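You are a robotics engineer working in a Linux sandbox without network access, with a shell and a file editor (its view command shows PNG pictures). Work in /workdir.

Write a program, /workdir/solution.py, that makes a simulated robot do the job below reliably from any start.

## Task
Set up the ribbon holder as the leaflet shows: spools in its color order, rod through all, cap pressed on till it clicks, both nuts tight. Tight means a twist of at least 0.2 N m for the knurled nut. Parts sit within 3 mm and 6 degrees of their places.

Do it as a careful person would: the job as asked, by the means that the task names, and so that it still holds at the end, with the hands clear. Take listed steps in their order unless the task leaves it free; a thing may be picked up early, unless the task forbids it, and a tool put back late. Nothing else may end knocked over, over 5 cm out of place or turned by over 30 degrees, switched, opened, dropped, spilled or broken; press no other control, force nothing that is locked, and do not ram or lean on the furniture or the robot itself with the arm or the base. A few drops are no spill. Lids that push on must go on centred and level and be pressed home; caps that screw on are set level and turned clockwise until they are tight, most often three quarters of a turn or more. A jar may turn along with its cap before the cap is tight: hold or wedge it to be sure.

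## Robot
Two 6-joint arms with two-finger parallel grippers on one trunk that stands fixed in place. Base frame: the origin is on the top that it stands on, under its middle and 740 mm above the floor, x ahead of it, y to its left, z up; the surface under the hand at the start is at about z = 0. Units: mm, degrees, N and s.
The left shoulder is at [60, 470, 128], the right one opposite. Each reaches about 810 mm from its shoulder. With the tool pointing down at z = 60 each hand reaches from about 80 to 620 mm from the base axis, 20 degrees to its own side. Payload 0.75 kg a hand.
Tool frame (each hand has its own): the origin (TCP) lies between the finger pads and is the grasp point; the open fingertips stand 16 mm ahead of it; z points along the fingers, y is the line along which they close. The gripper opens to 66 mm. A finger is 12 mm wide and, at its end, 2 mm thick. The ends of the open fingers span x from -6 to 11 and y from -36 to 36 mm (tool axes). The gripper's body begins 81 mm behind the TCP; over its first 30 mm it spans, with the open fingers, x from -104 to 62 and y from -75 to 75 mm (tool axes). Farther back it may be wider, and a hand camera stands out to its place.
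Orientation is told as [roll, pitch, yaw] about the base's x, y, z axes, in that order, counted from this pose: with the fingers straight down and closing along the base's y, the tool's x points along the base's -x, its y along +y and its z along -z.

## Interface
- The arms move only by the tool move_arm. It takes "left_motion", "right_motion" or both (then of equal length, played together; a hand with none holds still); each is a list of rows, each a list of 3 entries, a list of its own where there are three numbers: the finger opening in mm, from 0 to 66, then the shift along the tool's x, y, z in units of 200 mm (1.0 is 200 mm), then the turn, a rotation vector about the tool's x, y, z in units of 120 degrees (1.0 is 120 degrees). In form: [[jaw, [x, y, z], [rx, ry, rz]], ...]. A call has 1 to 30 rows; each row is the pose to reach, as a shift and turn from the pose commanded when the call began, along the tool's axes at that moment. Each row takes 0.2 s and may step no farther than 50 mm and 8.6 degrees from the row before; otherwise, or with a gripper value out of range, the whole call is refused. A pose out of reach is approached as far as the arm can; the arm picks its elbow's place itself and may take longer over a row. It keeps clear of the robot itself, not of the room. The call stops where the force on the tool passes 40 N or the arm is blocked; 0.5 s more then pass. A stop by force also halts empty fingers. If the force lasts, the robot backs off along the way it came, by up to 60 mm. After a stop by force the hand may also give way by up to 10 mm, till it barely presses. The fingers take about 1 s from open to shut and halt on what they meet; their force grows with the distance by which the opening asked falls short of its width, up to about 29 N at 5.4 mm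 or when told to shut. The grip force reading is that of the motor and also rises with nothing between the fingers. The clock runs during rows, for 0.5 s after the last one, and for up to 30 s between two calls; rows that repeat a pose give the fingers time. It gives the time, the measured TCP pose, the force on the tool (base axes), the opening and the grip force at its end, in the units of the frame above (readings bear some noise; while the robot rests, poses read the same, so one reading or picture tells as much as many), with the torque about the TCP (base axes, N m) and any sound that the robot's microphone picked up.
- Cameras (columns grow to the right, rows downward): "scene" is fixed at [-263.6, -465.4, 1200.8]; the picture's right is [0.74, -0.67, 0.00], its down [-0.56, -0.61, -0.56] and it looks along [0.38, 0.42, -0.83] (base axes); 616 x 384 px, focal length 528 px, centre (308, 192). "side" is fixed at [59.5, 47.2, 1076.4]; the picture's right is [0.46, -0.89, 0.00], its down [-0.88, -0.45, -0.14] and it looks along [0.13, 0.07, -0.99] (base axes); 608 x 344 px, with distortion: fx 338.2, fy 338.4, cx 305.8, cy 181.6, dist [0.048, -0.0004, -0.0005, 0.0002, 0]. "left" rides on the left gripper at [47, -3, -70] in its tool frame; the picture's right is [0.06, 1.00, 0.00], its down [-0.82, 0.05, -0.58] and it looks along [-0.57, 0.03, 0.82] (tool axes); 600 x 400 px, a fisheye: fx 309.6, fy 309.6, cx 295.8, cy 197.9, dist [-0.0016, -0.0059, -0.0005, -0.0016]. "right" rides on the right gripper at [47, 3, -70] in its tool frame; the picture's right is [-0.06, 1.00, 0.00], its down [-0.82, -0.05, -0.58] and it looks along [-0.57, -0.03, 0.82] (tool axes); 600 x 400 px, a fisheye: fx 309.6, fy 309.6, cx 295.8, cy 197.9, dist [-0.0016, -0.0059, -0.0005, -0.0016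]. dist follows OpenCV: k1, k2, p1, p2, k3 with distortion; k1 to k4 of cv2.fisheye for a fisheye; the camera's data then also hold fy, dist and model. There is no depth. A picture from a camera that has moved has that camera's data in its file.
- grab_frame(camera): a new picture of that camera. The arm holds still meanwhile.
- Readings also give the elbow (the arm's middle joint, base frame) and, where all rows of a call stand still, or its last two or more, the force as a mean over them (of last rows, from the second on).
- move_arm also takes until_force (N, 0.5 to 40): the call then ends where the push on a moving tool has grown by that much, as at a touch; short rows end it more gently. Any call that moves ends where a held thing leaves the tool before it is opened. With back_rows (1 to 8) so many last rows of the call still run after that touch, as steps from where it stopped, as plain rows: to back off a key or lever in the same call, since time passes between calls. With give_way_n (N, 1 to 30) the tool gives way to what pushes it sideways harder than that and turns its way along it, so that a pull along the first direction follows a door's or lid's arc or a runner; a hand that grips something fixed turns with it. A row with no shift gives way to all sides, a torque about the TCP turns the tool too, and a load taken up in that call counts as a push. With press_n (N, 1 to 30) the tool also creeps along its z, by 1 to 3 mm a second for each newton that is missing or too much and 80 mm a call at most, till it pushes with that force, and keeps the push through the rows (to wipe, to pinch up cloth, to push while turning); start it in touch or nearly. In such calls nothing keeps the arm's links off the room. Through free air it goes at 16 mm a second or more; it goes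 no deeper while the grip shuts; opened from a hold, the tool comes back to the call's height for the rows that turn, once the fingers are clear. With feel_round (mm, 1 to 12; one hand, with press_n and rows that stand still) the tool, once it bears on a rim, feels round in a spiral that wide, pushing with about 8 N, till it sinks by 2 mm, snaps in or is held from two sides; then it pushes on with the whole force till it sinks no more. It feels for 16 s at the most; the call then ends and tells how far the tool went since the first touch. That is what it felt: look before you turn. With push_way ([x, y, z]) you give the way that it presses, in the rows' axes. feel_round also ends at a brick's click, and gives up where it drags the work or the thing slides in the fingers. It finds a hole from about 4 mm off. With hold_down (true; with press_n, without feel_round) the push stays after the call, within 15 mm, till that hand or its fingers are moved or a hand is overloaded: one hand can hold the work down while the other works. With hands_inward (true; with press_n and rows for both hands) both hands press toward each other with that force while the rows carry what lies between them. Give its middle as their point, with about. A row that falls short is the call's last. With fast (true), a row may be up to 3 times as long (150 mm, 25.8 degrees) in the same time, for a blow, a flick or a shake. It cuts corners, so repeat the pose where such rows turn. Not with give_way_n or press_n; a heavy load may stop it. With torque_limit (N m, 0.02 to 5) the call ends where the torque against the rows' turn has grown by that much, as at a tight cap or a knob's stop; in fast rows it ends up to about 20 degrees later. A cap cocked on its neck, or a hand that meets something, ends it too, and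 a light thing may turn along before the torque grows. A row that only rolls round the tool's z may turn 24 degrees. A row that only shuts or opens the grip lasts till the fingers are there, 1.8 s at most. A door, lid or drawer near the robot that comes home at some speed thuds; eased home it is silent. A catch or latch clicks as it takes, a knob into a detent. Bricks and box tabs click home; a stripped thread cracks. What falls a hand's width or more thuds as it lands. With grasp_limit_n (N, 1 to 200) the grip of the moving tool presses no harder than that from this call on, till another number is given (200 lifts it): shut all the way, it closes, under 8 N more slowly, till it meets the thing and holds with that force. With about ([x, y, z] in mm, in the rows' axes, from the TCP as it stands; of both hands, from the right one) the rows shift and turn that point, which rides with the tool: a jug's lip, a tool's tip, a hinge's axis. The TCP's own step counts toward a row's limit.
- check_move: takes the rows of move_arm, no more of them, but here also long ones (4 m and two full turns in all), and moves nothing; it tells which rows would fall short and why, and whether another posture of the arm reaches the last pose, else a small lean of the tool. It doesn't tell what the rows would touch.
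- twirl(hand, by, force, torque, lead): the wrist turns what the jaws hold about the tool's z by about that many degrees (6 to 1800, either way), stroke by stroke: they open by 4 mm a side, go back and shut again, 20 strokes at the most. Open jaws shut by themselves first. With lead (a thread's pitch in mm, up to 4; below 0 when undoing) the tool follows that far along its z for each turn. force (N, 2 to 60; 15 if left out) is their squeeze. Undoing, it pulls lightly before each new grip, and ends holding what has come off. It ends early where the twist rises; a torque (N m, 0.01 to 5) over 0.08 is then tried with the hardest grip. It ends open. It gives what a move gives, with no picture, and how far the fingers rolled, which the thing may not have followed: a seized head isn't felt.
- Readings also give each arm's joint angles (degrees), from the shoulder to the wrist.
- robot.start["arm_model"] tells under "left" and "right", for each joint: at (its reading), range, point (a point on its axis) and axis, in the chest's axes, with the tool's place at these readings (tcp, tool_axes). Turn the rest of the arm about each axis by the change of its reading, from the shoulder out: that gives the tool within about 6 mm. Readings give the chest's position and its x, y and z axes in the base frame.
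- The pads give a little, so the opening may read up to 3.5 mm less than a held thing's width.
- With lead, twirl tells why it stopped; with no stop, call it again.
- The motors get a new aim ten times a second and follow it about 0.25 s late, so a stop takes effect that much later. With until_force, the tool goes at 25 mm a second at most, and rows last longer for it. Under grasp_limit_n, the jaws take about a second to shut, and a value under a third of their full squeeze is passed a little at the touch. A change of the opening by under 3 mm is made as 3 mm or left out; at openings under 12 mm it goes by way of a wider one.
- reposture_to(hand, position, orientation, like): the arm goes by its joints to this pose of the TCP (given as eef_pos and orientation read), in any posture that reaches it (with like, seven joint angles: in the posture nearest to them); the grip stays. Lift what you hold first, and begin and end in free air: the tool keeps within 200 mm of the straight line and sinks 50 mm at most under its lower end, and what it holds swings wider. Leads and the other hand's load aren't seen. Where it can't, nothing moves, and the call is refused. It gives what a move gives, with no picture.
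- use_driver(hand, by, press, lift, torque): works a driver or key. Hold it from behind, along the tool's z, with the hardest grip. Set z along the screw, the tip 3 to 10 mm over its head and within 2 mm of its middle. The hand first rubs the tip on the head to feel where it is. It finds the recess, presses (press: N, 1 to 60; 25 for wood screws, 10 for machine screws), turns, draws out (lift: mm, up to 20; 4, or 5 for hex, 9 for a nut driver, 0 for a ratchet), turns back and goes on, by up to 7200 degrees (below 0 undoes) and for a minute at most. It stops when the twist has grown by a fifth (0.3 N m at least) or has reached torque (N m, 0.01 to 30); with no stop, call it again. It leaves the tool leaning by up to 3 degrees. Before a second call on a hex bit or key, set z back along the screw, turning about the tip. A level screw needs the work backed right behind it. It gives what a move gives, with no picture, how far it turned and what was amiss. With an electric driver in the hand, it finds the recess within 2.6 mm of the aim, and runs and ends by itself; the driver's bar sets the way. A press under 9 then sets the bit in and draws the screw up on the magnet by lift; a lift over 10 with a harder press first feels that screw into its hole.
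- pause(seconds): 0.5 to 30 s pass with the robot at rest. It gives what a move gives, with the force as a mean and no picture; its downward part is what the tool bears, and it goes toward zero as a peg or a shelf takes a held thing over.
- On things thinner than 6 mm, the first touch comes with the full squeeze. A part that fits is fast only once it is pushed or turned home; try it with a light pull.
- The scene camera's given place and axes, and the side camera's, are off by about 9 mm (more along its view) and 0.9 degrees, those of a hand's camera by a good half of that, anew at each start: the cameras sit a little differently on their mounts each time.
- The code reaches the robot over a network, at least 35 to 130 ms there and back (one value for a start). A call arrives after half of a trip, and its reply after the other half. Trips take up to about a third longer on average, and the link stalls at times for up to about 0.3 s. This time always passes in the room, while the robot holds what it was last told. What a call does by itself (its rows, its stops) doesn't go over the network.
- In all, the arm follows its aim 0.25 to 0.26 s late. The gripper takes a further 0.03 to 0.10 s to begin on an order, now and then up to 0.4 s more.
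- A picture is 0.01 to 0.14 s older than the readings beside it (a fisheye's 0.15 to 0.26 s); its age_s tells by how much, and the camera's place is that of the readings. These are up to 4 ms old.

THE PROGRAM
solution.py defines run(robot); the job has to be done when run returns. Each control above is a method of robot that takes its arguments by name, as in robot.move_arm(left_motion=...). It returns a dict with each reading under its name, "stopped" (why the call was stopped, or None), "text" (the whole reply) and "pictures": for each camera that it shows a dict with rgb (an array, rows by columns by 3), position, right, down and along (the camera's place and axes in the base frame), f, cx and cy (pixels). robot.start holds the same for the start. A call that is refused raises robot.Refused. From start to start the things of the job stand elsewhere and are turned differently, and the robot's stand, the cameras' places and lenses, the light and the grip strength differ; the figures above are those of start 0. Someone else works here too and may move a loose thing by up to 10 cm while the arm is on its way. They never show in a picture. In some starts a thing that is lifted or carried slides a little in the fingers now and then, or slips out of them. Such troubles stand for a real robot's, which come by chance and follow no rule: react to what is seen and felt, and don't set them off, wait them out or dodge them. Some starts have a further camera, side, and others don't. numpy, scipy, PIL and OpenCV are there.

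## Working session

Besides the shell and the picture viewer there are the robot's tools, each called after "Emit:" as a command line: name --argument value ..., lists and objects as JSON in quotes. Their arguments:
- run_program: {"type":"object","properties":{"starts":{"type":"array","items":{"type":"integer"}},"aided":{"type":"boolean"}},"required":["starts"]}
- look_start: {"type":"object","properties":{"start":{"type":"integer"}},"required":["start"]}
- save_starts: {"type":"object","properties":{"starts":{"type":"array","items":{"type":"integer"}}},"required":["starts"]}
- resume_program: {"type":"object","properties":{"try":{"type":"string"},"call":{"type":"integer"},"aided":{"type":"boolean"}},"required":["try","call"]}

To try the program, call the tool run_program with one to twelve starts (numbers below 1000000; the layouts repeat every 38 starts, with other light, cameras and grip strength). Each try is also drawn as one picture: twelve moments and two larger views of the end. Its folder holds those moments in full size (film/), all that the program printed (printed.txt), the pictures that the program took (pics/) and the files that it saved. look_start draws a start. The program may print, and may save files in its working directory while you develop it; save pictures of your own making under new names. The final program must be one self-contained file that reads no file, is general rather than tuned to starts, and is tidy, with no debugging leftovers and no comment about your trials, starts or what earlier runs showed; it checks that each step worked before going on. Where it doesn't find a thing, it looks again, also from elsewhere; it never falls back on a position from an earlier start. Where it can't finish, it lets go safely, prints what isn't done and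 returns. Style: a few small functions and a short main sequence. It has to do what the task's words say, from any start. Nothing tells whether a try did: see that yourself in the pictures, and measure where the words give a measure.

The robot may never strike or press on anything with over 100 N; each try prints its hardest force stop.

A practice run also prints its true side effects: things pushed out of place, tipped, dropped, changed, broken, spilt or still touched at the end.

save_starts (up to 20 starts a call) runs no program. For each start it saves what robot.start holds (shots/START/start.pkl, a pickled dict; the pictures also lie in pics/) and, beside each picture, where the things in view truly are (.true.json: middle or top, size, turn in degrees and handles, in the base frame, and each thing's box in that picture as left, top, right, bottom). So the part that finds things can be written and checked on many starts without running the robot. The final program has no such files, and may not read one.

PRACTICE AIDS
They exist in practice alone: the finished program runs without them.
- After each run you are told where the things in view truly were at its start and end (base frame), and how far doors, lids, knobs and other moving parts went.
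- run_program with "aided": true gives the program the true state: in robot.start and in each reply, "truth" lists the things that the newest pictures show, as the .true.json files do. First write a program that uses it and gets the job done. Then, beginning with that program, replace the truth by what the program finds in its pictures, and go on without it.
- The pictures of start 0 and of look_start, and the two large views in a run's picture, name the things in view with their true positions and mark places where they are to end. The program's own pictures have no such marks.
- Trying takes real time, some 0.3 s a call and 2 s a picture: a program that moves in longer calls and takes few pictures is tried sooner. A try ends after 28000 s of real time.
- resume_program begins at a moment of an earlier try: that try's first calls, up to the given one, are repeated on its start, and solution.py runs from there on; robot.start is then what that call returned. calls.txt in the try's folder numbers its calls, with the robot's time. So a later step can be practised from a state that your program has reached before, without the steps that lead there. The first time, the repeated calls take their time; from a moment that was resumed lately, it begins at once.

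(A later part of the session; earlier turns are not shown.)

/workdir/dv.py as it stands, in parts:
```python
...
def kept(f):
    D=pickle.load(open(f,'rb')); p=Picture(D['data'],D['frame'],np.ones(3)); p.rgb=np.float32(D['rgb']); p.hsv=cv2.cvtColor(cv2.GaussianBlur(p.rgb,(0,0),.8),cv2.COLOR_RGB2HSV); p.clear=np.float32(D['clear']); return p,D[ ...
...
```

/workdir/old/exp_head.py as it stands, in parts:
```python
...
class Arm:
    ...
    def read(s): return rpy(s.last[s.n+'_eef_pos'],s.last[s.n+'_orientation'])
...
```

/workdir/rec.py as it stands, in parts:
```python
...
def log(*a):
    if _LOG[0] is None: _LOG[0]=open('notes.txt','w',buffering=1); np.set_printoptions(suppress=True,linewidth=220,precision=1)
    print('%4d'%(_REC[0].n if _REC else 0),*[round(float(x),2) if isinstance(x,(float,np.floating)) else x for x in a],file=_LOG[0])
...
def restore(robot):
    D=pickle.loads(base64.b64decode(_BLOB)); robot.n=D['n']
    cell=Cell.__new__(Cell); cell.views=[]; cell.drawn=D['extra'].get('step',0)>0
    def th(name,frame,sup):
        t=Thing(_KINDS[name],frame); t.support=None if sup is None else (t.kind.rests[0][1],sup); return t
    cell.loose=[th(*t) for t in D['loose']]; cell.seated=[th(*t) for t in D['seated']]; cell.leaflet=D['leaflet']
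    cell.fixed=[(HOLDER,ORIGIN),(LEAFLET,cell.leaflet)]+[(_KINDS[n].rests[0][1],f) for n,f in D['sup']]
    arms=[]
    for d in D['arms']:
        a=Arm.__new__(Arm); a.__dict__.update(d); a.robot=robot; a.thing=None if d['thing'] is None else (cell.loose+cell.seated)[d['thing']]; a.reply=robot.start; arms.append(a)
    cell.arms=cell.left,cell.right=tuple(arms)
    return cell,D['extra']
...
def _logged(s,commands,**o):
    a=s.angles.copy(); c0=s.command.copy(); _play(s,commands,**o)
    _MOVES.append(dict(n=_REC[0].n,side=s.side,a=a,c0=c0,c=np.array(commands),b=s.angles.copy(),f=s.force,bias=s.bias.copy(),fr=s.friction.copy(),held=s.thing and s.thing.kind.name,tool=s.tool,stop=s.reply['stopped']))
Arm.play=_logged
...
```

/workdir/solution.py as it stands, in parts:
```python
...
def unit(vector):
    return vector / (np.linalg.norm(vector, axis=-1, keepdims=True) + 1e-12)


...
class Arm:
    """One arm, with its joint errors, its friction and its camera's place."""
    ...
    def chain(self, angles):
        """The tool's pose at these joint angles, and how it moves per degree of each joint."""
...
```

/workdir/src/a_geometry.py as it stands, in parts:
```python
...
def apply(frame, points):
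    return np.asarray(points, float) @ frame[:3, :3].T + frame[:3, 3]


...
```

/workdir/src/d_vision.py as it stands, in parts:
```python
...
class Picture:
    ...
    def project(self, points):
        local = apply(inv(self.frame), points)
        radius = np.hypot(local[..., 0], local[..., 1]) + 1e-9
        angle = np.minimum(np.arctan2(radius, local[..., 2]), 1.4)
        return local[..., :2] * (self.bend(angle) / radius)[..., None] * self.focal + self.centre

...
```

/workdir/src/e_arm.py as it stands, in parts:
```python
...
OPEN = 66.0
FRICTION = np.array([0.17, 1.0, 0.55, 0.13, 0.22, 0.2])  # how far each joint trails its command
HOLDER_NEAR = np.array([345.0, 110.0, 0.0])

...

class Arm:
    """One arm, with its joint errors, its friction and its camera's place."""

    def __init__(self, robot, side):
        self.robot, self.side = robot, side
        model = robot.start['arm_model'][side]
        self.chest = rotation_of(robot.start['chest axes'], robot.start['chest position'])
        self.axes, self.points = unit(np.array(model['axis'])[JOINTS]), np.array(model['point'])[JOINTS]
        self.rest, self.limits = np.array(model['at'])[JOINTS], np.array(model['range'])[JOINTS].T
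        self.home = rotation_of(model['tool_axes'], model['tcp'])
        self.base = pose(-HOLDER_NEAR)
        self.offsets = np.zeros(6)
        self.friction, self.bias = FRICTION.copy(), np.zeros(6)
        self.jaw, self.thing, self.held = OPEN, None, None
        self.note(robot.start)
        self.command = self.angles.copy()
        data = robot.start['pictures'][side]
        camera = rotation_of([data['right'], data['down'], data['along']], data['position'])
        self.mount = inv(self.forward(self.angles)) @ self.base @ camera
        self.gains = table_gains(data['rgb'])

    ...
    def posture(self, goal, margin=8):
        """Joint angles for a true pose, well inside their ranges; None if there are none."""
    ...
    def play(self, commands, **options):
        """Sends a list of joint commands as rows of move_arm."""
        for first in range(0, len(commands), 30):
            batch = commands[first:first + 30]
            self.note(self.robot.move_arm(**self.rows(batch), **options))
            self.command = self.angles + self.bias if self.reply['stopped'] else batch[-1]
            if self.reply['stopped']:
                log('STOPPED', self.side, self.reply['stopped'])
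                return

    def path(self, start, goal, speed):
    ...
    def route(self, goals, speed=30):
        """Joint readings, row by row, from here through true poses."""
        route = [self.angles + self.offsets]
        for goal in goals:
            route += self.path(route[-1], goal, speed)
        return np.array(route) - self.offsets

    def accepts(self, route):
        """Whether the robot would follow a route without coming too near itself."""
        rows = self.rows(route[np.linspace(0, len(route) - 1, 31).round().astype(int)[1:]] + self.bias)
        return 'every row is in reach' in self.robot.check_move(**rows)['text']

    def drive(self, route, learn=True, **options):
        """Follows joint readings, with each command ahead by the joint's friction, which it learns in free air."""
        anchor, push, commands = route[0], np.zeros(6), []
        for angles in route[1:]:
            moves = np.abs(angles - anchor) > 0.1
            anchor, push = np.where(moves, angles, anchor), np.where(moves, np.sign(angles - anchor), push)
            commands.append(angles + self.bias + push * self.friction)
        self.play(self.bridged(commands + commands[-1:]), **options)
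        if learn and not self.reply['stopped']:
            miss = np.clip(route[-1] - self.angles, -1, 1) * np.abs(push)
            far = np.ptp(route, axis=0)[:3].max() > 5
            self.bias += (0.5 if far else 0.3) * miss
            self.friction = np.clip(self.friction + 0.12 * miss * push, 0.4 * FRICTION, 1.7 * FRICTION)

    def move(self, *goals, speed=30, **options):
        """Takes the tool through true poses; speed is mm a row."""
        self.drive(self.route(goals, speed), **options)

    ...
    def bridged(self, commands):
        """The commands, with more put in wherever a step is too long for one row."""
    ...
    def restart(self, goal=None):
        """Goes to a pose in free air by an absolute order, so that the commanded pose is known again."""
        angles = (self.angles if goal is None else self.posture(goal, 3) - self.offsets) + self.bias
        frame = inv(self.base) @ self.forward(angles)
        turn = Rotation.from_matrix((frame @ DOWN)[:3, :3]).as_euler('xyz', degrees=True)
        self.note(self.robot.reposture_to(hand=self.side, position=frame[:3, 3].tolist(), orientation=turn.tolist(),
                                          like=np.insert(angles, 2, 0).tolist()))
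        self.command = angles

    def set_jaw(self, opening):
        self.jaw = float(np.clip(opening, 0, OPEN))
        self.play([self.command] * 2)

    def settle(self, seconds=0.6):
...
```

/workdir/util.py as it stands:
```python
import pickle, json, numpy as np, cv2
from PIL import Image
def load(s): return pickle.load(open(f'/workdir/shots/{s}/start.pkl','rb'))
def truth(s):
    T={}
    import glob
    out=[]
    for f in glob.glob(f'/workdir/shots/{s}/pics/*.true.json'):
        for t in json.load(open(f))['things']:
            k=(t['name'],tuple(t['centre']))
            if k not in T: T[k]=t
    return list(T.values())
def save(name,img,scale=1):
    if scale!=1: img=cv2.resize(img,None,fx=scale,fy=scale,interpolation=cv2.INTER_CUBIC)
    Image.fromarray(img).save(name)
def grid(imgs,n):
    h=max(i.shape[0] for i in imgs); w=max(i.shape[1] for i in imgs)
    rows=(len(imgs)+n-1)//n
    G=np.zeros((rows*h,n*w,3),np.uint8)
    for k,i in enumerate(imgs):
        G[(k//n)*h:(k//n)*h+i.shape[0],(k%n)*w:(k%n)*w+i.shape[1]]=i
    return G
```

Emit:
run_program --starts '[0,2,7,11]'

```text
start 0: the program ran to its end; ended at 481 s after 228 calls; force stops 0; side effects: none; picture: runs/020_start0/film.png
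truly, at the start (base frame, mm): spool divider middle [158.0, 368.0, 27.0], turned -61.0 degrees; spool divider middle [174.0, 338.0, 27.0], turned -61.0 degrees; spool divider middle [191.0, 308.0, 27.0], turned -61.0 degrees; spool divider middle [207.0, 279.0, 27.0], turned -61.0 degrees; small ribbon spool middle [168.0, -135.0, 33.0], turned -160.0 degrees; small ribbon spool middle [112.0, 20.0, 33.0], turned -160.0 degrees; small ribbon spool middle [187.0, -186.0, 33.0], turned -160.0 degrees; small ribbon spool middle [131.0, -31.0, 33.0], turned -160.0 degrees; small ribbon spool middle [149.0, -83.0, 33.0], turned -160.0 degrees; spool rod middle [355.0, -167.0, 22.0], turned -158.0 degrees; guide bar middle [436.0, 134.0, 6.0], turned -96.0 degrees; rod cap middle [309.0, 354.0, 11.0], turned -156.0 degrees; knurled nut middle [468.0, 377.0, 7.0], turned 56.0 degrees; knurled nut middle [303.0, 461.0, 7.0], turned 140.0 degrees; divider block middle [183.0, 323.0, 8.0], turned -61.0 degrees; spool cradle middle [148.0, -83.0, 7.0], turned -70.0 degrees
truly, at the end (base frame, mm): spool divider middle [158.0, 368.0, 27.0], turned -61.0 degrees; spool divider middle [174.0, 338.0, 27.0], turned -61.0 degrees; spool divider middle [191.0, 308.0, 27.0], turned -61.0 degrees; spool divider middle [207.0, 279.0, 27.0], turned -61.0 degrees; small ribbon spool middle [168.0, -135.0, 33.0], turned -160.0 degrees; small ribbon spool middle [112.0, 20.0, 33.0], turned -160.0 degrees; small ribbon spool middle [187.0, -186.0, 33.0], turned -160.0 degrees; small ribbon spool middle [131.0, -31.0, 33.0], turned -160.0 degrees; small ribbon spool middle [149.0, -83.0, 33.0], turned -160.0 degrees; spool rod middle [355.0, -167.0, 22.0], turned -158.0 degrees;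 guide bar middle [436.0, 134.0, 6.0], turned -96.0 degrees; rod cap middle [309.0, 354.0, 11.0], turned -156.0 degrees; knurled nut middle [468.0, 377.0, 7.0], turned 56.0 degrees; knurled nut middle [303.0, 461.0, 7.0], turned 140.0 degrees; divider block middle [183.0, 323.0, 8.0], turned -61.0 degrees; rod rest middle [356.0, -169.0, 12.0], turned -68.0 degrees

start 2: the program ran to its end; ended at 504 s after 230 calls; force stops 0; side effects: none; picture: runs/020_start2/film.png
truly, at the start (base frame, mm): spool divider middle [223.0, 330.0, 27.0], turned -98.0 degrees; spool divider middle [218.0, 296.0, 27.0], turned -98.0 degrees; spool divider middle [213.0, 262.0, 27.0], turned -98.0 degrees; spool divider middle [208.0, 229.0, 27.0], turned -98.0 degrees; small ribbon spool middle [162.0, -263.0, 33.0], turned -171.0 degrees; small ribbon spool middle [137.0, -100.0, 33.0], turned -171.0 degrees; small ribbon spool middle [171.0, -317.0, 33.0], turned -171.0 degrees; small ribbon spool middle [145.0, -154.0, 33.0], turned -171.0 degrees; small ribbon spool middle [154.0, -209.0, 33.0], turned -171.0 degrees; spool rod middle [382.0, -214.0, 22.0], turned 175.0 degrees; guide bar middle [420.0, 71.0, 6.0], turned 78.0 degrees; rod cap middle [447.0, 261.0, 11.0], turned -171.0 degrees; knurled nut middle [474.0, 390.0, 7.0], turned -97.0 degrees; knurled nut middle [288.0, 389.0, 7.0], turned -45.0 degrees; rod rest middle [383.0, -216.0, 12.0], turned -95.0 degrees; leaflet middle [593.0, 44.0, 133.0], turned -95.0 degrees
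truly, at the end (base frame, mm): spool divider middle [223.0, 330.0, 27.0], turned -98.0 degrees; spool divider middle [218.0, 296.0, 27.0], turned -98.0 degrees; spool divider middle [213.0, 262.0, 27.0], turned -98.0 degrees; spool divider middle [208.0, 229.0, 27.0], turned -98.0 degrees; small ribbon spool middle [162.0, -263.0, 33.0], turned -171.0 degrees; small ribbon spool middle [137.0, -100.0, 33.0], turned -171.0 degrees; small ribbon spool middle [171.0, -317.0, 33.0], turned -171.0 degrees; small ribbon spool middle [145.0, -154.0, 33.0], turned -171.0 degrees; small ribbon spool middle [154.0, -209.0, 33.0], turned -171.0 degrees; spool rod middle [382.0, -214.0, 22.0], turned 175.0 degrees; guide bar middle [420.0, 71.0, 6.0], turned 78.0 degrees; rod cap middle [447.0, 261.0, 11.0], turned -171.0 degrees; knurled nut middle [474.0, 390.0, 7.0], turned -97.0 degrees; knurled nut middle [288.0, 389.0, 7.0], turned -45.0 degrees; rod rest middle [383.0, -216.0, 12.0], turned -95.0 degrees; globe middle [268.0, -490.0, 45.0], turned -90.0 degrees

start 7: the program ran to its end; ended at 491 s after 230 calls; force stops 0; side effects: none; picture: runs/020_start7/film.png
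truly, at the start (base frame, mm): spool divider middle [177.0, 286.0, 27.0], turned -84.0 degrees; spool divider middle [180.0, 253.0, 27.0], turned -84.0 degrees; spool divider middle [184.0, 219.0, 27.0], turned -84.0 degrees; spool divider middle [187.0, 185.0, 27.0], turned -84.0 degrees; small ribbon spool middle [263.0, -266.0, 33.0], turned -169.0 degrees; small ribbon spool middle [232.0, -104.0, 33.0], turned -169.0 degrees; small ribbon spool middle [273.0, -320.0, 33.0], turned -169.0 degrees; small ribbon spool middle [242.0, -158.0, 33.0], turned -169.0 degrees; small ribbon spool middle [252.0, -212.0, 33.0], turned -169.0 degrees; spool rod middle [370.0, -149.0, 22.0], turned 172.0 degrees; guide bar middle [447.0, 149.0, 6.0], turned -87.0 degrees; rod cap middle [377.0, 344.0, 11.0], turned 160.0 degrees; knurled nut middle [406.0, 410.0, 7.0], turned -141.0 degrees; knurled nut middle [360.0, 470.0, 7.0], turned 110.0 degrees; rod rest middle [370.0, -151.0, 12.0], turned -98.0 degrees; spool cradle middle [251.0, -212.0, 7.0], turned -79.0 degrees
truly, at the end (base frame, mm): spool divider middle [177.0, 286.0, 27.0], turned -84.0 degrees; spool divider middle [180.0, 253.0, 27.0], turned -84.0 degrees; spool divider middle [184.0, 219.0, 27.0], turned -84.0 degrees; spool divider middle [187.0, 185.0, 27.0], turned -84.0 degrees; small ribbon spool middle [263.0, -266.0, 33.0], turned -169.0 degrees; small ribbon spool middle [232.0, -104.0, 33.0], turned -169.0 degrees; small ribbon spool middle [273.0, -320.0, 33.0], turned -169.0 degrees; small ribbon spool middle [242.0, -158.0, 33.0], turned -169.0 degrees; small ribbon spool middle [252.0, -212.0, 33.0], turned -169.0 degrees; spool rod middle [370.0, -149.0, 22.0], turned 172.0 degrees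; guide bar middle [447.0, 149.0, 6.0], turned -87.0 degrees; rod cap middle [377.0, 344.0, 11.0], turned 160.0 degrees; knurled nut middle [406.0, 410.0, 7.0], turned -141.0 degrees; knurled nut middle [360.0, 470.0, 7.0], turned 110.0 degrees; spool cradle middle [251.0, -212.0, 7.0], turned -79.0 degrees; globe middle [268.0, -490.0, 45.0], turned -90.0 degrees

start 11: the program ran to its end; ended at 496 s after 230 calls; force stops 0; side effects: none; picture: runs/020_start11/film.png
truly, at the start (base frame, mm): spool divider middle [251.0, 438.0, 27.0], turned -107.0 degrees; spool divider middle [240.0, 406.0, 27.0], turned -107.0 degrees; spool divider middle [230.0, 373.0, 27.0], turned -107.0 degrees; spool divider middle [220.0, 341.0, 27.0], turned -107.0 degrees; small ribbon spool middle [265.0, -166.0, 33.0], turned 170.0 degrees; small ribbon spool middle [294.0, -4.0, 33.0], turned 170.0 degrees; small ribbon spool middle [255.0, -220.0, 33.0], turned 170.0 degrees; small ribbon spool middle [284.0, -58.0, 33.0], turned 170.0 degrees; small ribbon spool middle [275.0, -112.0, 33.0], turned 170.0 degrees; spool rod middle [389.0, -145.0, 22.0], turned 170.0 degrees; guide bar middle [427.0, 346.0, 6.0], turned 84.0 degrees; rod cap middle [357.0, 366.0, 11.0], turned -149.0 degrees; knurled nut middle [428.0, 177.0, 7.0], turned -133.0 degrees; knurled nut middle [450.0, 576.0, 7.0], turned -169.0 degrees; pocket wheel middle [389.0, -535.0, 13.0], turned -90.0 degrees; globe collar middle [418.0, -395.0, 8.0], turned -90.0 degrees
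truly, at the end (base frame, mm): spool divider middle [251.0, 438.0, 27.0], turned -107.0 degrees; spool divider middle [240.0, 406.0, 27.0], turned -107.0 degrees; spool divider middle [230.0, 373.0, 27.0], turned -107.0 degrees; spool divider middle [220.0, 341.0, 27.0], turned -107.0 degrees; small ribbon spool middle [265.0, -166.0, 33.0], turned 170.0 degrees; small ribbon spool middle [294.0, -4.0, 33.0], turned 170.0 degrees; small ribbon spool middle [255.0, -220.0, 33.0], turned 170.0 degrees; small ribbon spool middle [284.0, -58.0, 33.0], turned 170.0 degrees; small ribbon spool middle [275.0, -112.0, 33.0], turned 170.0 degrees; spool rod middle [389.0, -145.0, 22.0], turned 170.0 degrees; guide bar middle [427.0, 346.0, 6.0], turned 84.0 degrees; rod cap middle [357.0, 366.0, 11.0], turned -149.0 degrees; knurled nut middle [428.0, 177.0, 7.0], turned -133.0 degrees; knurled nut middle [450.0, 576.0, 7.0], turned -169.0 degrees; globe middle [268.0, -390.0, 45.0], turned -90.0 degrees; divider block middle [235.0, 390.0, 8.0], turned -107.0 degrees
```

```bash
cd /workdir; cat > t39.py <<'E'
import pickle, numpy as np, glob
np.set_printoptions(suppress=True,linewidth=220,precision=2)
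def feats(b):
    t2,t3,t4,t5=np.radians(b[1:5])
    f=t2+t3
    e=np.sin(t2+np.radians(11.2)); w=np.sin(f); 
    hand=np.sin(f)*np.cos(t5)+np.cos(f)*np.sin(t5)*np.cos(t4)
    h5=np.sin(f)*np.cos(t5)*np.cos(t4)+np.cos(f)*np.sin(t5)
    h4=np.sin(f)*np.sin(t5)*np.sin(t4)
    return np.array([1,e,w,hand,h5,h4])
cols={0:[0],1:[0,1,2,3],2:[0,2,3],3:[0,5],4:[0,4],5:[0]}
for j in range(6):
  print('joint',j)
  for run in sorted(glob.glob('runs/020*/lags.pkl')):
    D=pickle.load(open(run,'rb'))
    for side in ('left','right'):
        R=[d for d in D if d[0]==side]
        F=np.array([feats(d[4]) for d in R[::2]])[:,cols[j]]
        a=np.array([d[1][j]-d[4][j] for d in R]); s=np.array([d[2][j] for d in R])
        mid=(a[::2]+a[1::2])/2; half=(a[::2]-a[1::2])/2*s[::2]
        p=np.linalg.lstsq(F,mid,rcond=None)[0]; q=np.linalg.lstsq(F,half,rcond=None)[0]
        creep=np.mean([(d[4][j]-d[3][j])*d[2][j] for d in R])
        print(' ',run[9:16],side[0],'mid',p,round(np.std(mid-F@p),2),'half',q,round(np.std(half-F@q),2),'means',round(mid.mean(),2),round(half.mean(),2),'creep',round(creep,2))
E
python t39.py
```

```text
joint 0
  start0/ l mid [-0.03] 0.08 half [0.14] 0.07 means -0.03 0.14 creep 0.02
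  start0/ r mid [-0.02] 0.07 half [0.16] 0.07 means -0.02 0.16 creep 0.02
  start11 l mid [0.03] 0.07 half [0.13] 0.06 means 0.03 0.13 creep 0.02
  start11 r mid [-0.03] 0.07 half [0.12] 0.08 means -0.03 0.12 creep 0.02
  start2/ l mid [0.01] 0.07 half [0.16] 0.04 means 0.01 0.16 creep 0.03
  start2/ r mid [-0.01] 0.06 half [0.11] 0.06 means -0.01 0.11 creep 0.01
  start7/ l mid [0.03] 0.08 half [0.16] 0.07 means 0.03 0.16 creep 0.02
  start7/ r mid [-0.01] 0.08 half [0.14] 0.07 means -0.01 0.14 creep 0.02
joint 1
  start0/ l mid [ 0.42 -1.04 -1.21 -0.07] 0.15 half [ 1.61  0.67 -0.81  0.22] 0.14 means -1.15 1.07 creep 0.05
  start0/ r mid [ 0.98 -1.1  -1.72 -0.45] 0.11 half [ 0.89  0.58 -0.12  0.12] 0.1 means -1.1 1.0 creep 0.05
  start11 l mid [ 1.49 -0.93 -2.31  0.06] 0.09 half [-1.45  0.38  2.32 -0.16] 0.1 means -1.07 0.93 creep 0.04
  start11 r mid [ 0.09 -1.18 -0.82 -0.25] 0.11 half [-0.11  0.38  1.03  0.01] 0.1 means -1.16 1.03 creep 0.05
  start2/ l mid [ 0.17 -0.99 -0.97 -0.37] 0.08 half [-0.17  0.53  0.95  0.  ] 0.07 means -1.07 0.92 creep 0.05
  start2/ r mid [-0.83 -1.    0.11 -0.08] 0.08 half [ 1.14  0.64 -0.53 -0.01] 0.14 means -1.1 0.87 creep 0.04
  start7/ l mid [-1.19 -1.04  0.48 -0.39] 0.11 half [ 1.9   0.6  -1.22  0.09] 0.09 means -1.05 0.92 creep 0.04
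  start7/ r mid [ 0.57 -1.03 -1.33 -0.36] 0.07 half [ 0.91  0.54 -0.24 -0.04] 0.07 means -1.11 0.89 creep 0.05
joint 2
  start0/ l mid [-1.91  1.62 -0.25] 0.23 half [ 0.49 -0.17  0.26] 0.23 means -0.33 0.3 creep 0.07
  start0/ r mid [-1.91  1.59  0.21] 0.16 half [-3.54  4.07  0.77] 0.18 means -0.38 0.39 creep 0.08
  start11 l mid [ 0.08 -0.46 -0.13] 0.15 half [0.21 0.17 0.11] 0.15 means -0.36 0.37 creep 0.07
  start11 r mid [ 0.79 -1.13 -0.18] 0.17 half [ 2.31 -2.13 -0.33] 0.14 means -0.31 0.26 creep 0.06
  start2/ l mid [ 0.55 -0.9   0.34] 0.13 half [-0.22  0.6  -0.07] 0.14 means -0.34 0.36 creep 0.1
  start2/ r mid [ 0.87 -1.3  -0.1 ] 0.17 half [ 1.85 -1.67 -0.18] 0.24 means -0.38 0.25 creep 0.06
  start7/ l mid [ 3.04 -3.54  0.21] 0.2 half [-0.48  0.84  0.05] 0.14 means -0.39 0.34 creep 0.07
  start7/ r mid [-0.77  0.44  0.17] 0.09 half [ 1.21 -0.91 -0.02] 0.14 means -0.35 0.33 creep 0.07
joint 3
  start0/ l mid [0.02 0.49] 0.1 half [ 0.14 -0.07] 0.09 means -0.01 0.15 creep 0.02
  start0/ r mid [0.03 0.42] 0.09 half [0.13 0.41] 0.07 means 0.05 0.15 creep 0.01
  start11 l mid [0.02 0.46] 0.07 half [ 0.11 -0.04] 0.07 means -0.01 0.11 creep 0.01
  start11 r mid [-0.03  0.7 ] 0.09 half [0.12 0.06] 0.09 means 0.01 0.13 creep 0.01
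  start2/ l mid [0.01 0.41] 0.09 half [ 0.13 -0.04] 0.08 means -0.02 0.14 creep 0.04
  start2/ r mid [0.04 0.53] 0.09 half [ 0.15 -0.08] 0.09 means 0.07 0.15 creep 0.01
  start7/ l mid [-0.04  0.32] 0.09 half [0.11 0.01] 0.06 means -0.06 0.11 creep 0.02
  start7/ r mid [0.02 1.11] 0.09 half [0.12 0.05] 0.1 means 0.08 0.12 creep 0.02
joint 4
  start0/ l mid [-0.05 -0.15] 0.12 half [0.23 0.13] 0.15 means -0.04 0.22 creep 0.02
  start0/ r mid [ 0.01 -0.23] 0.13 half [0.17 0.06] 0.18 means 0.01 0.16 creep 0.02
  start11 l mid [-0.01 -0.03] 0.1 half [0.24 0.  ] 0.11 means -0.01 0.24 creep 0.03
  start11 r mid [-0.06 -0.22] 0.14 half [0.26 0.06] 0.12 means -0.06 0.26 creep 0.03
  start2/ l mid [-0.04 -0.4 ] 0.12 half [ 0.17 -0.11] 0.09 means -0.01 0.18 creep 0.03
  start2/ r mid [-0.03 -0.3 ] 0.15 half [ 0.11 -0.09] 0.17 means -0.02 0.11 creep 0.04
  start7/ l mid [ 0.   -0.19] 0.16 half [0.24 0.06] 0.1 means 0.02 0.23 creep 0.03
  start7/ r mid [-0.03 -0.26] 0.12 half [ 0.18 -0.07] 0.13 means -0.02 0.18 creep 0.03
joint 5
  start0/ l mid [0.01] 0.11 half [0.16] 0.1 means 0.01 0.16 creep 0.01
  start0/ r mid [-0.02] 0.1 half [0.23] 0.1 means -0.02 0.23 creep 0.01
  start11 l mid [0.04] 0.13 half [0.17] 0.12 means 0.04 0.17 creep 0.01
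  start11 r mid [-0.04] 0.14 half [0.15] 0.14 means -0.04 0.15 creep 0.01
  start2/ l mid [-0.02] 0.11 half [0.17] 0.13 means -0.02 0.17 creep 0.02
  start2/ r mid [-0.01] 0.12 half [0.16] 0.13 means -0.01 0.16 creep 0.02
  start7/ l mid [-0.02] 0.13 half [0.2] 0.12 means -0.02 0.2 creep 0.01
  start7/ r mid [0.02] 0.12 half [0.16] 0.14 means 0.02 0.16 creep 0.02
```

```bash
cd /workdir; cat >> t39.py <<'E'
print('pooled')
cols={0:[0],1:[1,2,3],2:[2,3],3:[5],4:[4],5:[0]}
for j in range(6):
    F=[];mid=[];half=[];g=[]
    for k,run in enumerate(sorted(glob.glob('runs/020*/lags.pkl'))):
        D=pickle.load(open(run,'rb'))
        a=np.array([d[1][j]-d[4][j] for d in D]); s=np.array([d[2][j] for d in D])
        F+=[feats(d[4])[cols[j]] for d in D[::2]]; mid+=list((a[::2]+a[1::2])/2); half+=list((a[::2]-a[1::2])/2*s[::2]); g+=[2*k+(d[0]=='left') for d in D[::2]]
    F,mid,half,g=map(np.array,(F,mid,half,g))
    p=np.linalg.lstsq(F,mid,rcond=None)[0]; sag=F@p
    G=np.c_[np.ones(len(g)),abs(sag)] if 0<j<5 else np.ones((len(g),1))
    q=np.linalg.lstsq(G,half,rcond=None)[0]
    print(j,'mid',p,round(np.std(mid-sag),2),np.array([np.mean((mid-sag)[g==k]) for k in range(8)]),'half',q,round(np.std(half-G@q),2),np.array([np.mean((half-G@q)[g==k]) for k in range(8)]))
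    if j in (1,2):
        for s in (1,-1):
            r=(mid+s*half)-(sag+s*(G@q)); print('   dir',s,'sd',round(r.std(),2),np.array([np.mean(r[g==k]) for k in range(8)]), 'corr between starts',np.corrcoef([r[(g//2==k)][:20] for k in range(4)])[0])
E
python t39.py | sed -n '/pooled/,$p'
```

```text
pooled
0 mid [-0.] 0.08 [-0.02 -0.02 -0.03  0.03 -0.    0.01 -0.01  0.03] half [0.14] 0.07 [ 0.02  0.   -0.02 -0.   -0.03  0.02 -0.    0.02]
1 mid [-1.04 -0.75 -0.23] 0.11 [ 0.02 -0.03 -0.03 -0.    0.02 -0.01  0.01  0.02] half [0.38 0.52] 0.13 [ 0.03  0.11  0.06 -0.01 -0.09 -0.01 -0.08 -0.02]
   dir 1 sd 0.16 [ 0.05  0.07  0.03 -0.01 -0.07 -0.02 -0.07  0.  ] corr between starts [ 1.   -0.04 -0.41 -0.49]
   dir -1 sd 0.18 [-0.01 -0.14 -0.09  0.    0.12  0.    0.09  0.04] corr between starts [ 1.   -0.04  0.1   0.24]
2 mid [-0.37  0.01] 0.18 [-0.02  0.03  0.05 -0.   -0.03  0.01  0.01 -0.04] half [ 0.44 -0.34] 0.19 [ 0.06 -0.02 -0.07  0.05 -0.08  0.03  0.01  0.01]
   dir 1 sd 0.27 [ 0.04  0.   -0.02  0.04 -0.11  0.05  0.02 -0.03] corr between starts [ 1.    0.14  0.44 -0.21]
   dir -1 sd 0.25 [-0.09  0.05  0.11 -0.05  0.05 -0.02 -0.   -0.05] corr between starts [ 1.   -0.09  0.05  0.01]
3 mid [0.53] 0.1 [ 0.02  0.02 -0.02  0.03  0.04  0.02  0.05 -0.03] half [0.13 0.07] 0.09 [ 0.02  0.02 -0.   -0.02  0.02  0.   -0.01 -0.02]
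4 mid [-0.19] 0.13 [ 0.01 -0.06 -0.06 -0.02 -0.03 -0.03 -0.02  0.  ] half [0.2  0.06] 0.14 [-0.03  0.02  0.06  0.04 -0.09 -0.02 -0.01  0.03]
5 mid [-0.] 0.12 [-0.02  0.02 -0.03  0.05 -0.01 -0.01  0.02 -0.02] half [0.17] 0.13 [ 0.05 -0.02 -0.03 -0.   -0.02 -0.   -0.01  0.03]
```

```bash
cd /workdir; cat > t40.py <<'E'
import pickle, numpy as np, glob, types
from solution import *
np.set_printoptions(suppress=True,linewidth=220,precision=2)
def lag(b,s):
    t2,t3,t4,t5=np.radians(b[1:5]); f=t2+t3
    e=np.sin(t2+np.radians(11.2)); w=np.sin(f)
    hand=np.sin(f)*np.cos(t5)+np.cos(f)*np.sin(t5)*np.cos(t4)
    h5=np.sin(f)*np.cos(t5)*np.cos(t4)+np.cos(f)*np.sin(t5); h4=np.sin(f)*np.sin(t5)*np.sin(t4)
    sag=np.array([0,-1.04*e-.75*w-.23*hand,-.37*w,.53*h4,-.19*h5,0])
    return sag+s*(np.array([.14,.38+.52*abs(sag[1]),.32,.14,.2,.17]))
S=pickle.load(open('shots/0/start.pkl','rb')); rb=types.SimpleNamespace(start=S)
A={s:Arm(rb,s) for s in ('left','right')}
R=[];J=[]
for run in sorted(glob.glob('runs/020*/lags.pkl')):
    for d in pickle.load(open(run,'rb')):
        a=A[d[0]]; r=d[1]-d[4]-lag(d[4],d[2]); T,sl=a.chain(d[4]); c=sl@r
        out=unit((T[:3,3]-a.shoulder)*[1,1,0]); B=np.array([out,np.cross(Z,out),Z])
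        R.append(np.r_[B@c[:3],B@c[3:]]); J.append(r)
R=np.array(R);J=np.array(J); print(R.std(0)); print(np.corrcoef(R.T)); print(np.corrcoef(J.T))
for st in (0,7):
    D=[d for d in pickle.load(open(f'runs/019_start{st}/sweep.pkl','rb')) if 0<=d[0]<4]
    out=[]
    for rep in range(4):
        rows=[d for d in D if d[0]==rep][10:]
        r=np.array([A['left'].chain(d[2])[1]@(d[1]-d[2]) for d in rows]); r-=r.mean(0); out.append(r)
    print(st,'sd',np.vstack(out).std(0),'auto',np.mean([(r[1:]*r[:-1]).mean(0)/r.var(0) for r in out],0))
    print(out[0][:,:3].T, out[2][:,:3].T,sep='\n')
E
python t40.py
```

```text
[0.66 0.59 0.92 0.12 0.17 0.14]
[[ 1.    0.1   0.27 -0.03 -0.32  0.01]
 [ 0.1   1.    0.09  0.17 -0.11  0.  ]
 [ 0.27  0.09  1.   -0.   -0.58  0.01]
 [-0.03  0.17 -0.    1.    0.1  -0.08]
 [-0.32 -0.11 -0.58  0.1   1.   -0.02]
 [ 0.01  0.    0.01 -0.08 -0.02  1.  ]]
[[ 1.   -0.01 -0.   -0.41  0.01  0.59]
 [-0.01  1.   -0.72  0.02  0.59 -0.04]
 [-0.   -0.72  1.   -0.01 -0.78  0.06]
 [-0.41  0.02 -0.01  1.    0.08 -0.36]
 [ 0.01  0.59 -0.78  0.08  1.   -0.05]
 [ 0.59 -0.04  0.06 -0.36 -0.05  1.  ]]
0 sd [0.62 0.76 0.6  0.1  0.14 0.13] auto [ 0.46  0.52 -0.08  0.11 -0.47  0.07]
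[[ 0.92 -0.04 -0.38  0.33  0.63  0.28  1.01 -0.   -0.29  0.02  0.14 -0.71 -0.73 -1.18]
 [ 0.55 -1.11 -0.27 -0.18 -1.69 -0.69  0.97 -0.06  0.15  0.54  1.06  0.31  0.07  0.37]
 [ 0.53  0.2   0.45  0.2   0.31 -0.01 -0.02 -0.51  0.37 -0.3  -0.4  -0.36  0.58 -1.04]]
[[-0.34 -0.11  0.48  0.24  0.3   0.76  0.65  0.35  0.18  0.22  0.78 -0.37 -1.39 -1.76]
 [-0.76  0.5   0.45  1.4  -0.33  0.86  0.74  0.12 -0.24 -0.52 -1.04 -0.35 -0.64 -0.19]
 [ 0.08 -0.54 -0.05  0.29  0.43  0.58  0.41 -0.92 -0.44 -0.45 -0.69 -0.35  1.49  0.14]]
7 sd [0.46 0.71 0.65 0.12 0.12 0.14] auto [ 0.03  0.39 -0.11 -0.27 -0.19 -0.13]
[[ 0.63  0.25 -0.04 -0.7  -0.02  0.39  0.34  0.61 -0.73 -0.11 -0.56 -0.5   0.54 -0.1 ]
 [ 0.46  0.09 -0.08 -0.17  0.02  0.5  -0.26  0.51 -0.03  0.16 -0.28 -0.08 -0.54 -0.3 ]
 [ 0.99  0.05  0.47  0.8  -0.19  0.75 -0.56  0.52 -0.52 -0.9  -0.37 -0.73  0.38 -0.68]]
[[-0.15 -0.05 -0.03  0.51  0.24 -0.24 -0.3  -0.1  -0.52  0.35 -0.06 -0.48  0.64  0.2 ]
 [-0.34 -0.09 -0.74  0.24  0.04  0.78  0.19 -0.05 -0.26  0.57  0.22  0.09 -0.55 -0.1 ]
 [-0.66 -1.01 -0.89  0.22  1.13  0.09 -0.5   1.39  0.23  0.52 -0.48 -0.44  0.56 -0.17]]
```

```bash
cd /workdir; cat show.py dv.py; ls runs/018_start0 runs/017_start0; grep -v TEXT runs/018_start0/notes.txt | head -40
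```

```text
import sys,glob
from util import *
from PIL import Image
fs=[]
for a in sys.argv[3:]: fs+=sorted(glob.glob('/workdir/runs/'+a))
ims=[np.array(Image.open(f).convert('RGB')) for f in fs]
for im,f in zip(ims,fs): cv2.putText(im,f[14:],(10,30),0,1,(255,255,0),2)
save('/workdir/v/a.png',grid(ims,int(sys.argv[1])),float(sys.argv[2]))
import sys,glob
from util import *
def loadsrc(names):
    g=globals()
    for n in names: exec(compile(open(glob.glob(f'/workdir/src/{n}_*.py')[0]).read(),n,'exec'),g)
loadsrc(sorted(f[13] for f in glob.glob('/workdir/src/*.py')))
def camT(p):
    T=np.eye(4); T[:3,:3]=Rotation.from_matrix(np.array([p['right'],p['down'],p['along']]).T).as_matrix(); T[:3,3]=p['position']; return T
def readT(r,h):
    T=np.eye(4); T[:3,:3]=Rotation.from_euler('xyz',r[h+'_orientation'],degrees=True).as_matrix(); T=T@DOWN; T[:3,3]=r[h+'_eef_pos']; return T
def draw(pic,items,s=2,reach=2,crop=None):
    im=cv2.resize(np.clip(pic.rgb*170,0,255).astype(np.uint8),None,fx=s,fy=s,interpolation=cv2.INTER_CUBIC)
    for sh,T in items:
        P,f,n,w=match_edges(pic,sh,T,reach)
        px=pic.project(apply(T,P)) if len(P) else []
        for a,b,ww in zip(px,f,w):
            ok=ww>.3 and np.linalg.norm(a-b)<1
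            cv2.circle(im,tuple(np.round(((a+.5)*s-.5)*16).astype(int)),14,(255,0,255) if ok else (255,0,0) if ww>.3 else (0,0,255),-1,cv2.LINE_AA,4)
    if crop: im=im[int(crop[1]*s):int(crop[3]*s),int(crop[0]*s):int(crop[2]*s)]
    return im
from scipy.spatial import cKDTree
def shots(run):
    L=pickle.load(open(f'/workdir/runs/{run}/log.pkl','rb')); out=[]; last=L[0][2]; tag=None
    for name,kw,r in L[1:]:
        if name=='grab_frame':
            c=kw['camera']
            out.append(dict(cam=c,data=r['pictures'][c],reply=last,tag=kw['tag']))
        elif 'clock' in r: last=r
    return L[0][2],out
def gains_of(p):
    im=p['rgb'][10:140,60:540].reshape(-1,3).astype(float)+1
    hsv=cv2.cvtColor(np.float32(im[None]),cv2.COLOR_RGB2HSV)[0]
    ok=(hsv[:,1]<.35)&(hsv[:,2]>70)&(im[:,2]>.9*im[:,1])
    return TABLE_RGB/np.median(im[ok],0)
def fitdims(build,D,items,free,iters=6,reach=3,prior={},sig=(5,5,5,3,3,3),verbose=True):
    """items: list of [pictures,T]"""
    D=dict(D)
    for it in range(iters):
        S=build(D); disp=[]
        for k in free:
            S2=build({**D,k:D[k]+.01})
            key=lambda s:np.c_[s.points,s.faces.sum(1)*2]
            j=cKDTree(key(S2)).query(key(S))[1]; d=(S2.points[j]-S.points); d-=S.tangents*(d*S.tangents).sum(1,keepdims=True)
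            d[np.linalg.norm(d,axis=1)>.05]=0
            disp.append(d/.01)
        disp=np.stack(disp,1); tree=cKDTree(S.points)
        A=np.zeros((len(free),)*2); b=np.zeros(len(free)); sh=[]; rs=[]
        for item in items:
            pics,T=item[:2]; sg=item[2] if len(item)>2 else sig
            f=fit(S,pics,T,sg,(reach,2)); item[1]=T=f.frame; sh.append(f.share)
            Js=[];ms=[];ws=[]
            for p in pics:
                m=match_edges(p,S,T,reach)
                if not len(m[0]): continue
                miss,J=edge_system(p,m,T,T)
                Js.append(np.c_[J,(disp[tree.query(m[0])[1]]*J[:,None,:3]).sum(2)]); ms.append(miss); ws.append(m[3]/(1+(miss/(.35*reach))**2)**2)
            if not Js: continue
            J=np.vstack(Js);miss=np.concatenate(ms);w=np.concatenate(ws); rs.append(np.sqrt((w*miss**2).sum()/w.sum()))
            H=J.T@(J*w[:,None]); g=J.T@(w*miss); H[:6,:6]+=np.diag(1/np.square(sg))
            K=np.linalg.solve(H[:6,:6],H[:6,6:]); A+=H[6:,6:]-H[6:,:6]@K; b+=g[6:]-K.T@g[:6]
        A+=np.eye(len(free))*.5
        st=np.linalg.solve(A,b)
        for k,s in zip(free,st): D[k]=float(D[k]+s)
    if verbose: print({k:round(v,2) for k,v in D.items()},'share',np.mean(sh).round(3),'rms',np.mean(rs).round(3),'last step',np.abs(st).max().round(3))
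    return D
log=print
def kept(f):
    D=pickle.load(open(f,'rb')); p=Picture(D['data'],D['frame'],np.ones(3)); p.rgb=np.float32(D['rgb']); p.hsv=cv2.cvtColor(cv2.GaussianBlur(p.rgb,(0,0),.8),cv2.COLOR_RGB2HSV); p.clear=np.float32(D['clear']); return p,D['frames']
np.set_printoptions(suppress=True,linewidth=200,precision=2)
runs/017_start0:
calls.txt
ck0372.pkl
film
film.png
k0351_seen.jpg
k0351_seen.pkl
k0359_sight.jpg
k0359_sight.pkl
k0372_check.jpg
k0372_check.pkl
k0379_seen.jpg
k0379_seen.pkl
k0387_sight.jpg
k0387_sight.pkl
k0392_sight.jpg
k0392_sight.pkl
k0396_stuck.jpg
k0396_stuck.pkl
notes.txt
pics
printed.txt
solution.py

runs/018_start0:
calls.txt
ck0373.pkl
film
film.png
k0351_seen.jpg
k0351_seen.pkl
k0359_sight.jpg
k0359_sight.pkl
k0373_check.jpg
k0373_check.pkl
k0380_seen.jpg
k0380_seen.pkl
k0388_sight.jpg
k0388_sight.pkl
k0391_sight.jpg
k0391_sight.pkl
k0396_stuck.jpg
k0396_stuck.pkl
moves.pkl
notes.txt
pics
printed.txt
solution.py
 347 pick blue spool left cost 5 [-195.9 -198.2   39.3  103.7  147.1   -0. ]
 351   seen 0.39 [-2.4  3.6  0.8] [0.3 0.1 0. ]
 352   run up 1 [ 0.6  1.1 -1.8]
 354   closed 54.8 [ 1.2 -0.2  1.9  0.   0.3 -0.1] [-0.5  0.6  5.7]
 359   sight 0.81 222 [-0.7 -0.  -0.3 -0.1 -0.1 -0. ] | holder 0.9 83 [-0.2  0.1 -0.3 -0.   0.1 -0.1]
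 361   run up 2 [-0.2  0.6 -1. ]
 362   entering [ 0.   1.2 43.8 -0.2 -0.2 -0. ] [ 2.8 -4.8  2.4]
 363   going 34 [ 0.   0.9 38.8 -0.5 -0.4 -0. ] [ 2.3 -4.   4. ]
 364   going 26 [ 0.7  1.2 32.1 -0.4 -0.3 -0. ] [-3.2  5.2 -0.8]
 365   going 18 [ 0.5  1.5 24.2 -0.4 -0.2 -0. ] [-2.8  6.3 -0.3]
 366   going 10 [ 0.7  1.8 17.4 -0.4 -0.3 -0. ] [-3.3  4.3  0.9]
 367   going 2 [ 1.4 -0.4 10.3 -0.6 -0.4  0. ] [ 1.  -1.1  2.6]
 368   down [ 2.   0.2  6.7 -0.6 -0.5 -0. ] [-0.6  1.5  1.8]
 373   check 0.59 130 [ 1.9 -0.5  1.5] [ 0.1 -0.2 -0.3]
 373 CHECKPOINT {'order': ['red', 'orange', 'yellow', 'green', 'blue'], 'step': 9} real 40 clock 577.4
 376 pick rod right cost 62 [  51.1 -378.    29.  -135.9   90.7   30.2]
 380   seen 0.28 [-0.2  0.1  0.1] [ 0.   0.  -0.8]
 381   run up 1 [0.4 0.8 0.9]
 383   closed 20.7 [ 0.1 -0.   0.9 -0.   0.1  0.3] [ 1.1 -0.6  3.9]
 388   sight 0.21 49 [-0.2  0.5  0.1 -0.   1.2  1.2] | holder 0.87 90 [ 1.6 -0.1 -0.2 -0.1 -0.1 -0.4]
 389   run up 1 [ 0.7 -1.  -0.6]
 389   tip [   1.9 -110.2   37.8]
 391   sight 0.26 62 [-0.3 -0.4  0.9  0.1 -1.2 -0.7] | holder 0.92 76 [ 1.7 -0.1 -0.2 -0.1 -0.  -0.4]
 393   run up 2 [-0.6 -0.8 -0.8]
 393   tip [  -0.2 -110.    38.5]
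 394   tip -85 [  6.7 -99.8  28.6] head [   7.5 -330.    38. ] [ -5.6 -20.7   3.3]
 396 Traceback (most recent call last):
  File "solution.py", line 1399, in run
    arm,goal=fetch(cell,thing,seat); how(cell,arm,goal,*a); checkpoint(cell,order=order,step=i+1)
                                     ~~~^^^^^^^^^^^^^^^^^^
  File "solution.py", line 1287, in thread_rod
    raise Trouble('the rod is stuck')
<run_path>.Trouble: the rod is stuck
```

View /workdir/runs/018_start0/k0391_sight.jpg

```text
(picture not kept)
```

```bash
cd /workdir; cat > t41.py <<'E'
from dv import *
ims=[]
for f in ['018_start0/k0388_sight','018_start0/k0391_sight','018_start0/k0396_stuck','017_start0/k0392_sight']:
    p,fr=kept('runs/'+f+'.pkl')
    c=p.project(apply(fr[0],Y*230)).round().astype(int)
    im=np.clip(p.rgb*190,0,255).astype(np.uint8)[c[1]-50:c[1]+25,c[0]-25:c[0]+25]
    ims.append(cv2.resize(im,None,fx=6,fy=6,interpolation=cv2.INTER_CUBIC))
cv2.imwrite('v/a.png',np.hstack(ims)[...,::-1])
E
python t41.py
```

```text
(no output)
```

View /workdir/v/a.png

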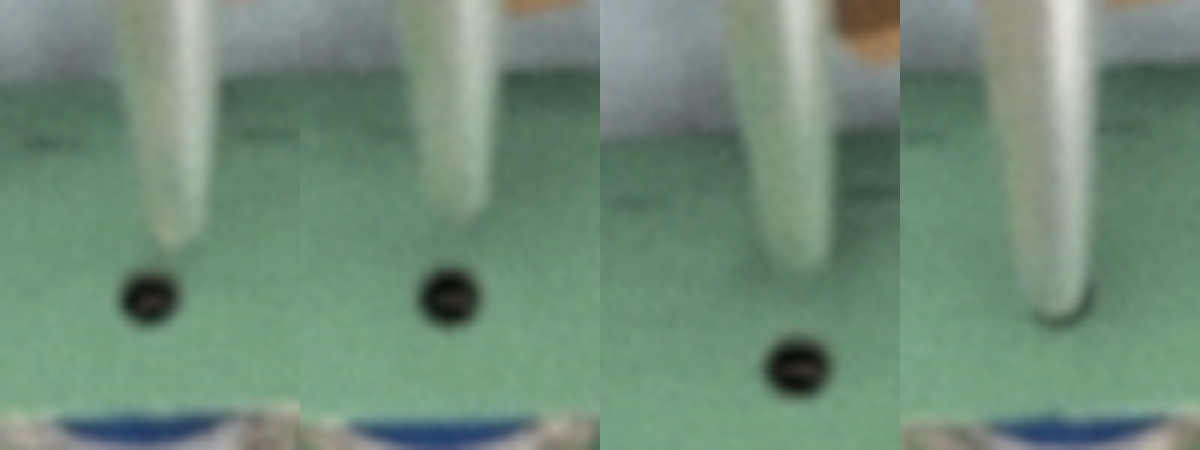

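```bash
cd /workdir; python - <<'E'
import re
p='src/e_arm.py'; s=open(p).read()
s=s.replace('''FRICTION = np.array([0.17, 1.0, 0.55, 0.13, 0.22, 0.2])  # how far each joint trails its command
''','')
s=s.replace('''class Arm:
    """One arm,''','''def lag(angles, way):
    """How far a command must lie beyond joint angles: for the arm's weight, and for friction the way they go."""
    sin, cos = (f(np.radians([angles[1] + 11, angles[1] + angles[2], angles[3], angles[4]])) for f in (np.sin, np.cos))
    reach = 1.04 * sin[0] + 0.75 * sin[1] + 0.23 * (sin[1] * cos[3] + cos[1] * sin[3] * cos[2])
    sag = np.array([0, -reach, -0.37 * sin[1], 0.53 * sin[1] * sin[2] * sin[3], 0, 0])
    return sag + way * np.array([0.14, 0.38 + 0.52 * abs(reach), 0.32, 0.14, 0.2, 0.17])


class Arm:
    """One arm,''')
s=s.replace('''        self.friction, self.bias = FRICTION.copy(), np.zeros(6)
''','''        self.trims, self.lost = np.zeros((2, 6)), True
''')
s=s.replace('''            self.command = self.angles + self.bias if self.reply['stopped'] else batch[-1]
            if self.reply['stopped']:
                log('STOPPED', self.side, self.reply['stopped'])
                return
''','''            self.command = batch[-1]
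            if self.reply['stopped']:
                log('STOPPED', self.side, self.reply['stopped'])
                return self.lose_track()

    def lose_track(self):
        """Guesses the command after the robot has changed it by itself."""
        self.command, self.lost = self.ahead(self.angles), True

    def ahead(self, angles, way=0):
        """The command that brings the joints to these readings if they come that way."""
        return angles + lag(angles, way) + (self.trims[0] * (1 + way) + self.trims[1] * (1 - way)) / 2
''')
s=s.replace('''        rows = self.rows(route[np.linspace(0, len(route) - 1, 31).round().astype(int)[1:]] + self.bias)
''','''        rows = self.rows(route[np.linspace(0, len(route) - 1, 31).round().astype(int)[1:]])
''')
a=s.index('    def drive('); b=s.index('    def move(')
s=s[:a]+'''    def drive(self, route, learn=True, **options):
        """Follows joint readings with commands that lead them; in free air it learns by how much they must."""
        anchor, ways, run = route[0], [np.zeros(6)], np.zeros(6)
        for angles in route[1:]:
            moves = np.abs(angles - anchor) > 0.08
            way = np.where(moves, np.sign(angles - anchor), ways[-1])
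            run = run * (way == ways[-1]) + np.abs(angles - anchor) * moves
            anchor = np.where(moves, angles, anchor)
            ways.append(way)
        commands = [self.ahead(angles, way) for angles, way in zip(route, [ways[1], *ways[1:]])]
        self.play(self.bridged(commands + commands[-1:]), **options)
        if learn and not self.lost:
            miss = np.clip(route[-1] - self.angles, -0.6, 0.6) * (run > 0.5)
            self.trims = np.clip(self.trims + 0.2 * miss * [ways[-1] > 0, ways[-1] < 0], -0.7, 0.7)

'''+s[b:]
s=s.replace('''        angles = (self.angles if goal is None else self.posture(goal, 3) - self.offsets) + self.bias
''','''        angles = self.ahead(self.angles if goal is None else self.posture(goal, 3) - self.offsets)
''')
s=s.replace('''        self.command = angles

    def set_jaw(self, opening):
        self.jaw = float(np.clip(opening, 0, OPEN))
        self.play([self.command] * 2)
''','''        self.command, self.lost = angles, False

    def set_jaw(self, opening):
        self.jaw = float(np.clip(opening, 0, OPEN))
        self.play([self.ahead(self.angles)] * 2)
''')
open(p,'w').write(s)
p='rec.py'; s=open(p).read()
s=s.replace("bias=s.bias.copy(),fr=s.friction.copy()","trims=s.trims.copy()")
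s=s.replace("a=Arm.__new__(Arm); a.__dict__.update(d);","a=Arm.__new__(Arm); a.trims=np.zeros((2,6)); a.lost=False; a.__dict__.update(d);")
open(p,'w').write(s)
E
grep -n "bias" src/*.py; ls runs/016_start0/*.pkl | grep ck; ls runs/016_start2/ | grep ck; sed -n '370,376p' runs/018_start0/calls.txt
```

```text
src/i_steps.py:72:    arm.command = arm.angles + arm.bias
runs/016_start0/ck0113.pkl
runs/016_start0/ck0138.pkl
runs/016_start0/ck0160.pkl
runs/016_start0/ck0181.pkl
runs/016_start0/ck0218.pkl
runs/016_start0/ck0261.pkl
runs/016_start0/ck0282.pkl
runs/016_start0/ck0324.pkl
runs/016_start0/ck0346.pkl
runs/016_start0/ck0367.pkl
runs/016_start0/k0138_check.pkl
runs/016_start0/k0160_check.pkl
runs/016_start0/k0181_check.pkl
runs/016_start0/k0218_check.pkl
runs/016_start0/k0261_check.pkl
runs/016_start0/k0282_check.pkl
runs/016_start0/k0324_check.pkl
runs/016_start0/k0346_check.pkl
runs/016_start0/k0367_check.pkl
ck0113.pkl
ck0137.pkl
ck0170.pkl
ck0191.pkl
ck0212.pkl
ck0254.pkl
k0137_check.jpg
k0137_check.pkl
k0170_check.jpg
k0170_check.pkl
k0191_check.jpg
k0191_check.pkl
k0212_check.jpg
k0212_check.pkl
k0254_check.jpg
k0254_check.pkl
370 575.3 s move_arm
371 576.3 s move_arm
372 577.4 s pause
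373 577.4 s grab_frame
374 579.0 s check_move
375 583.3 s move_arm
376 583.5 s check_move
```

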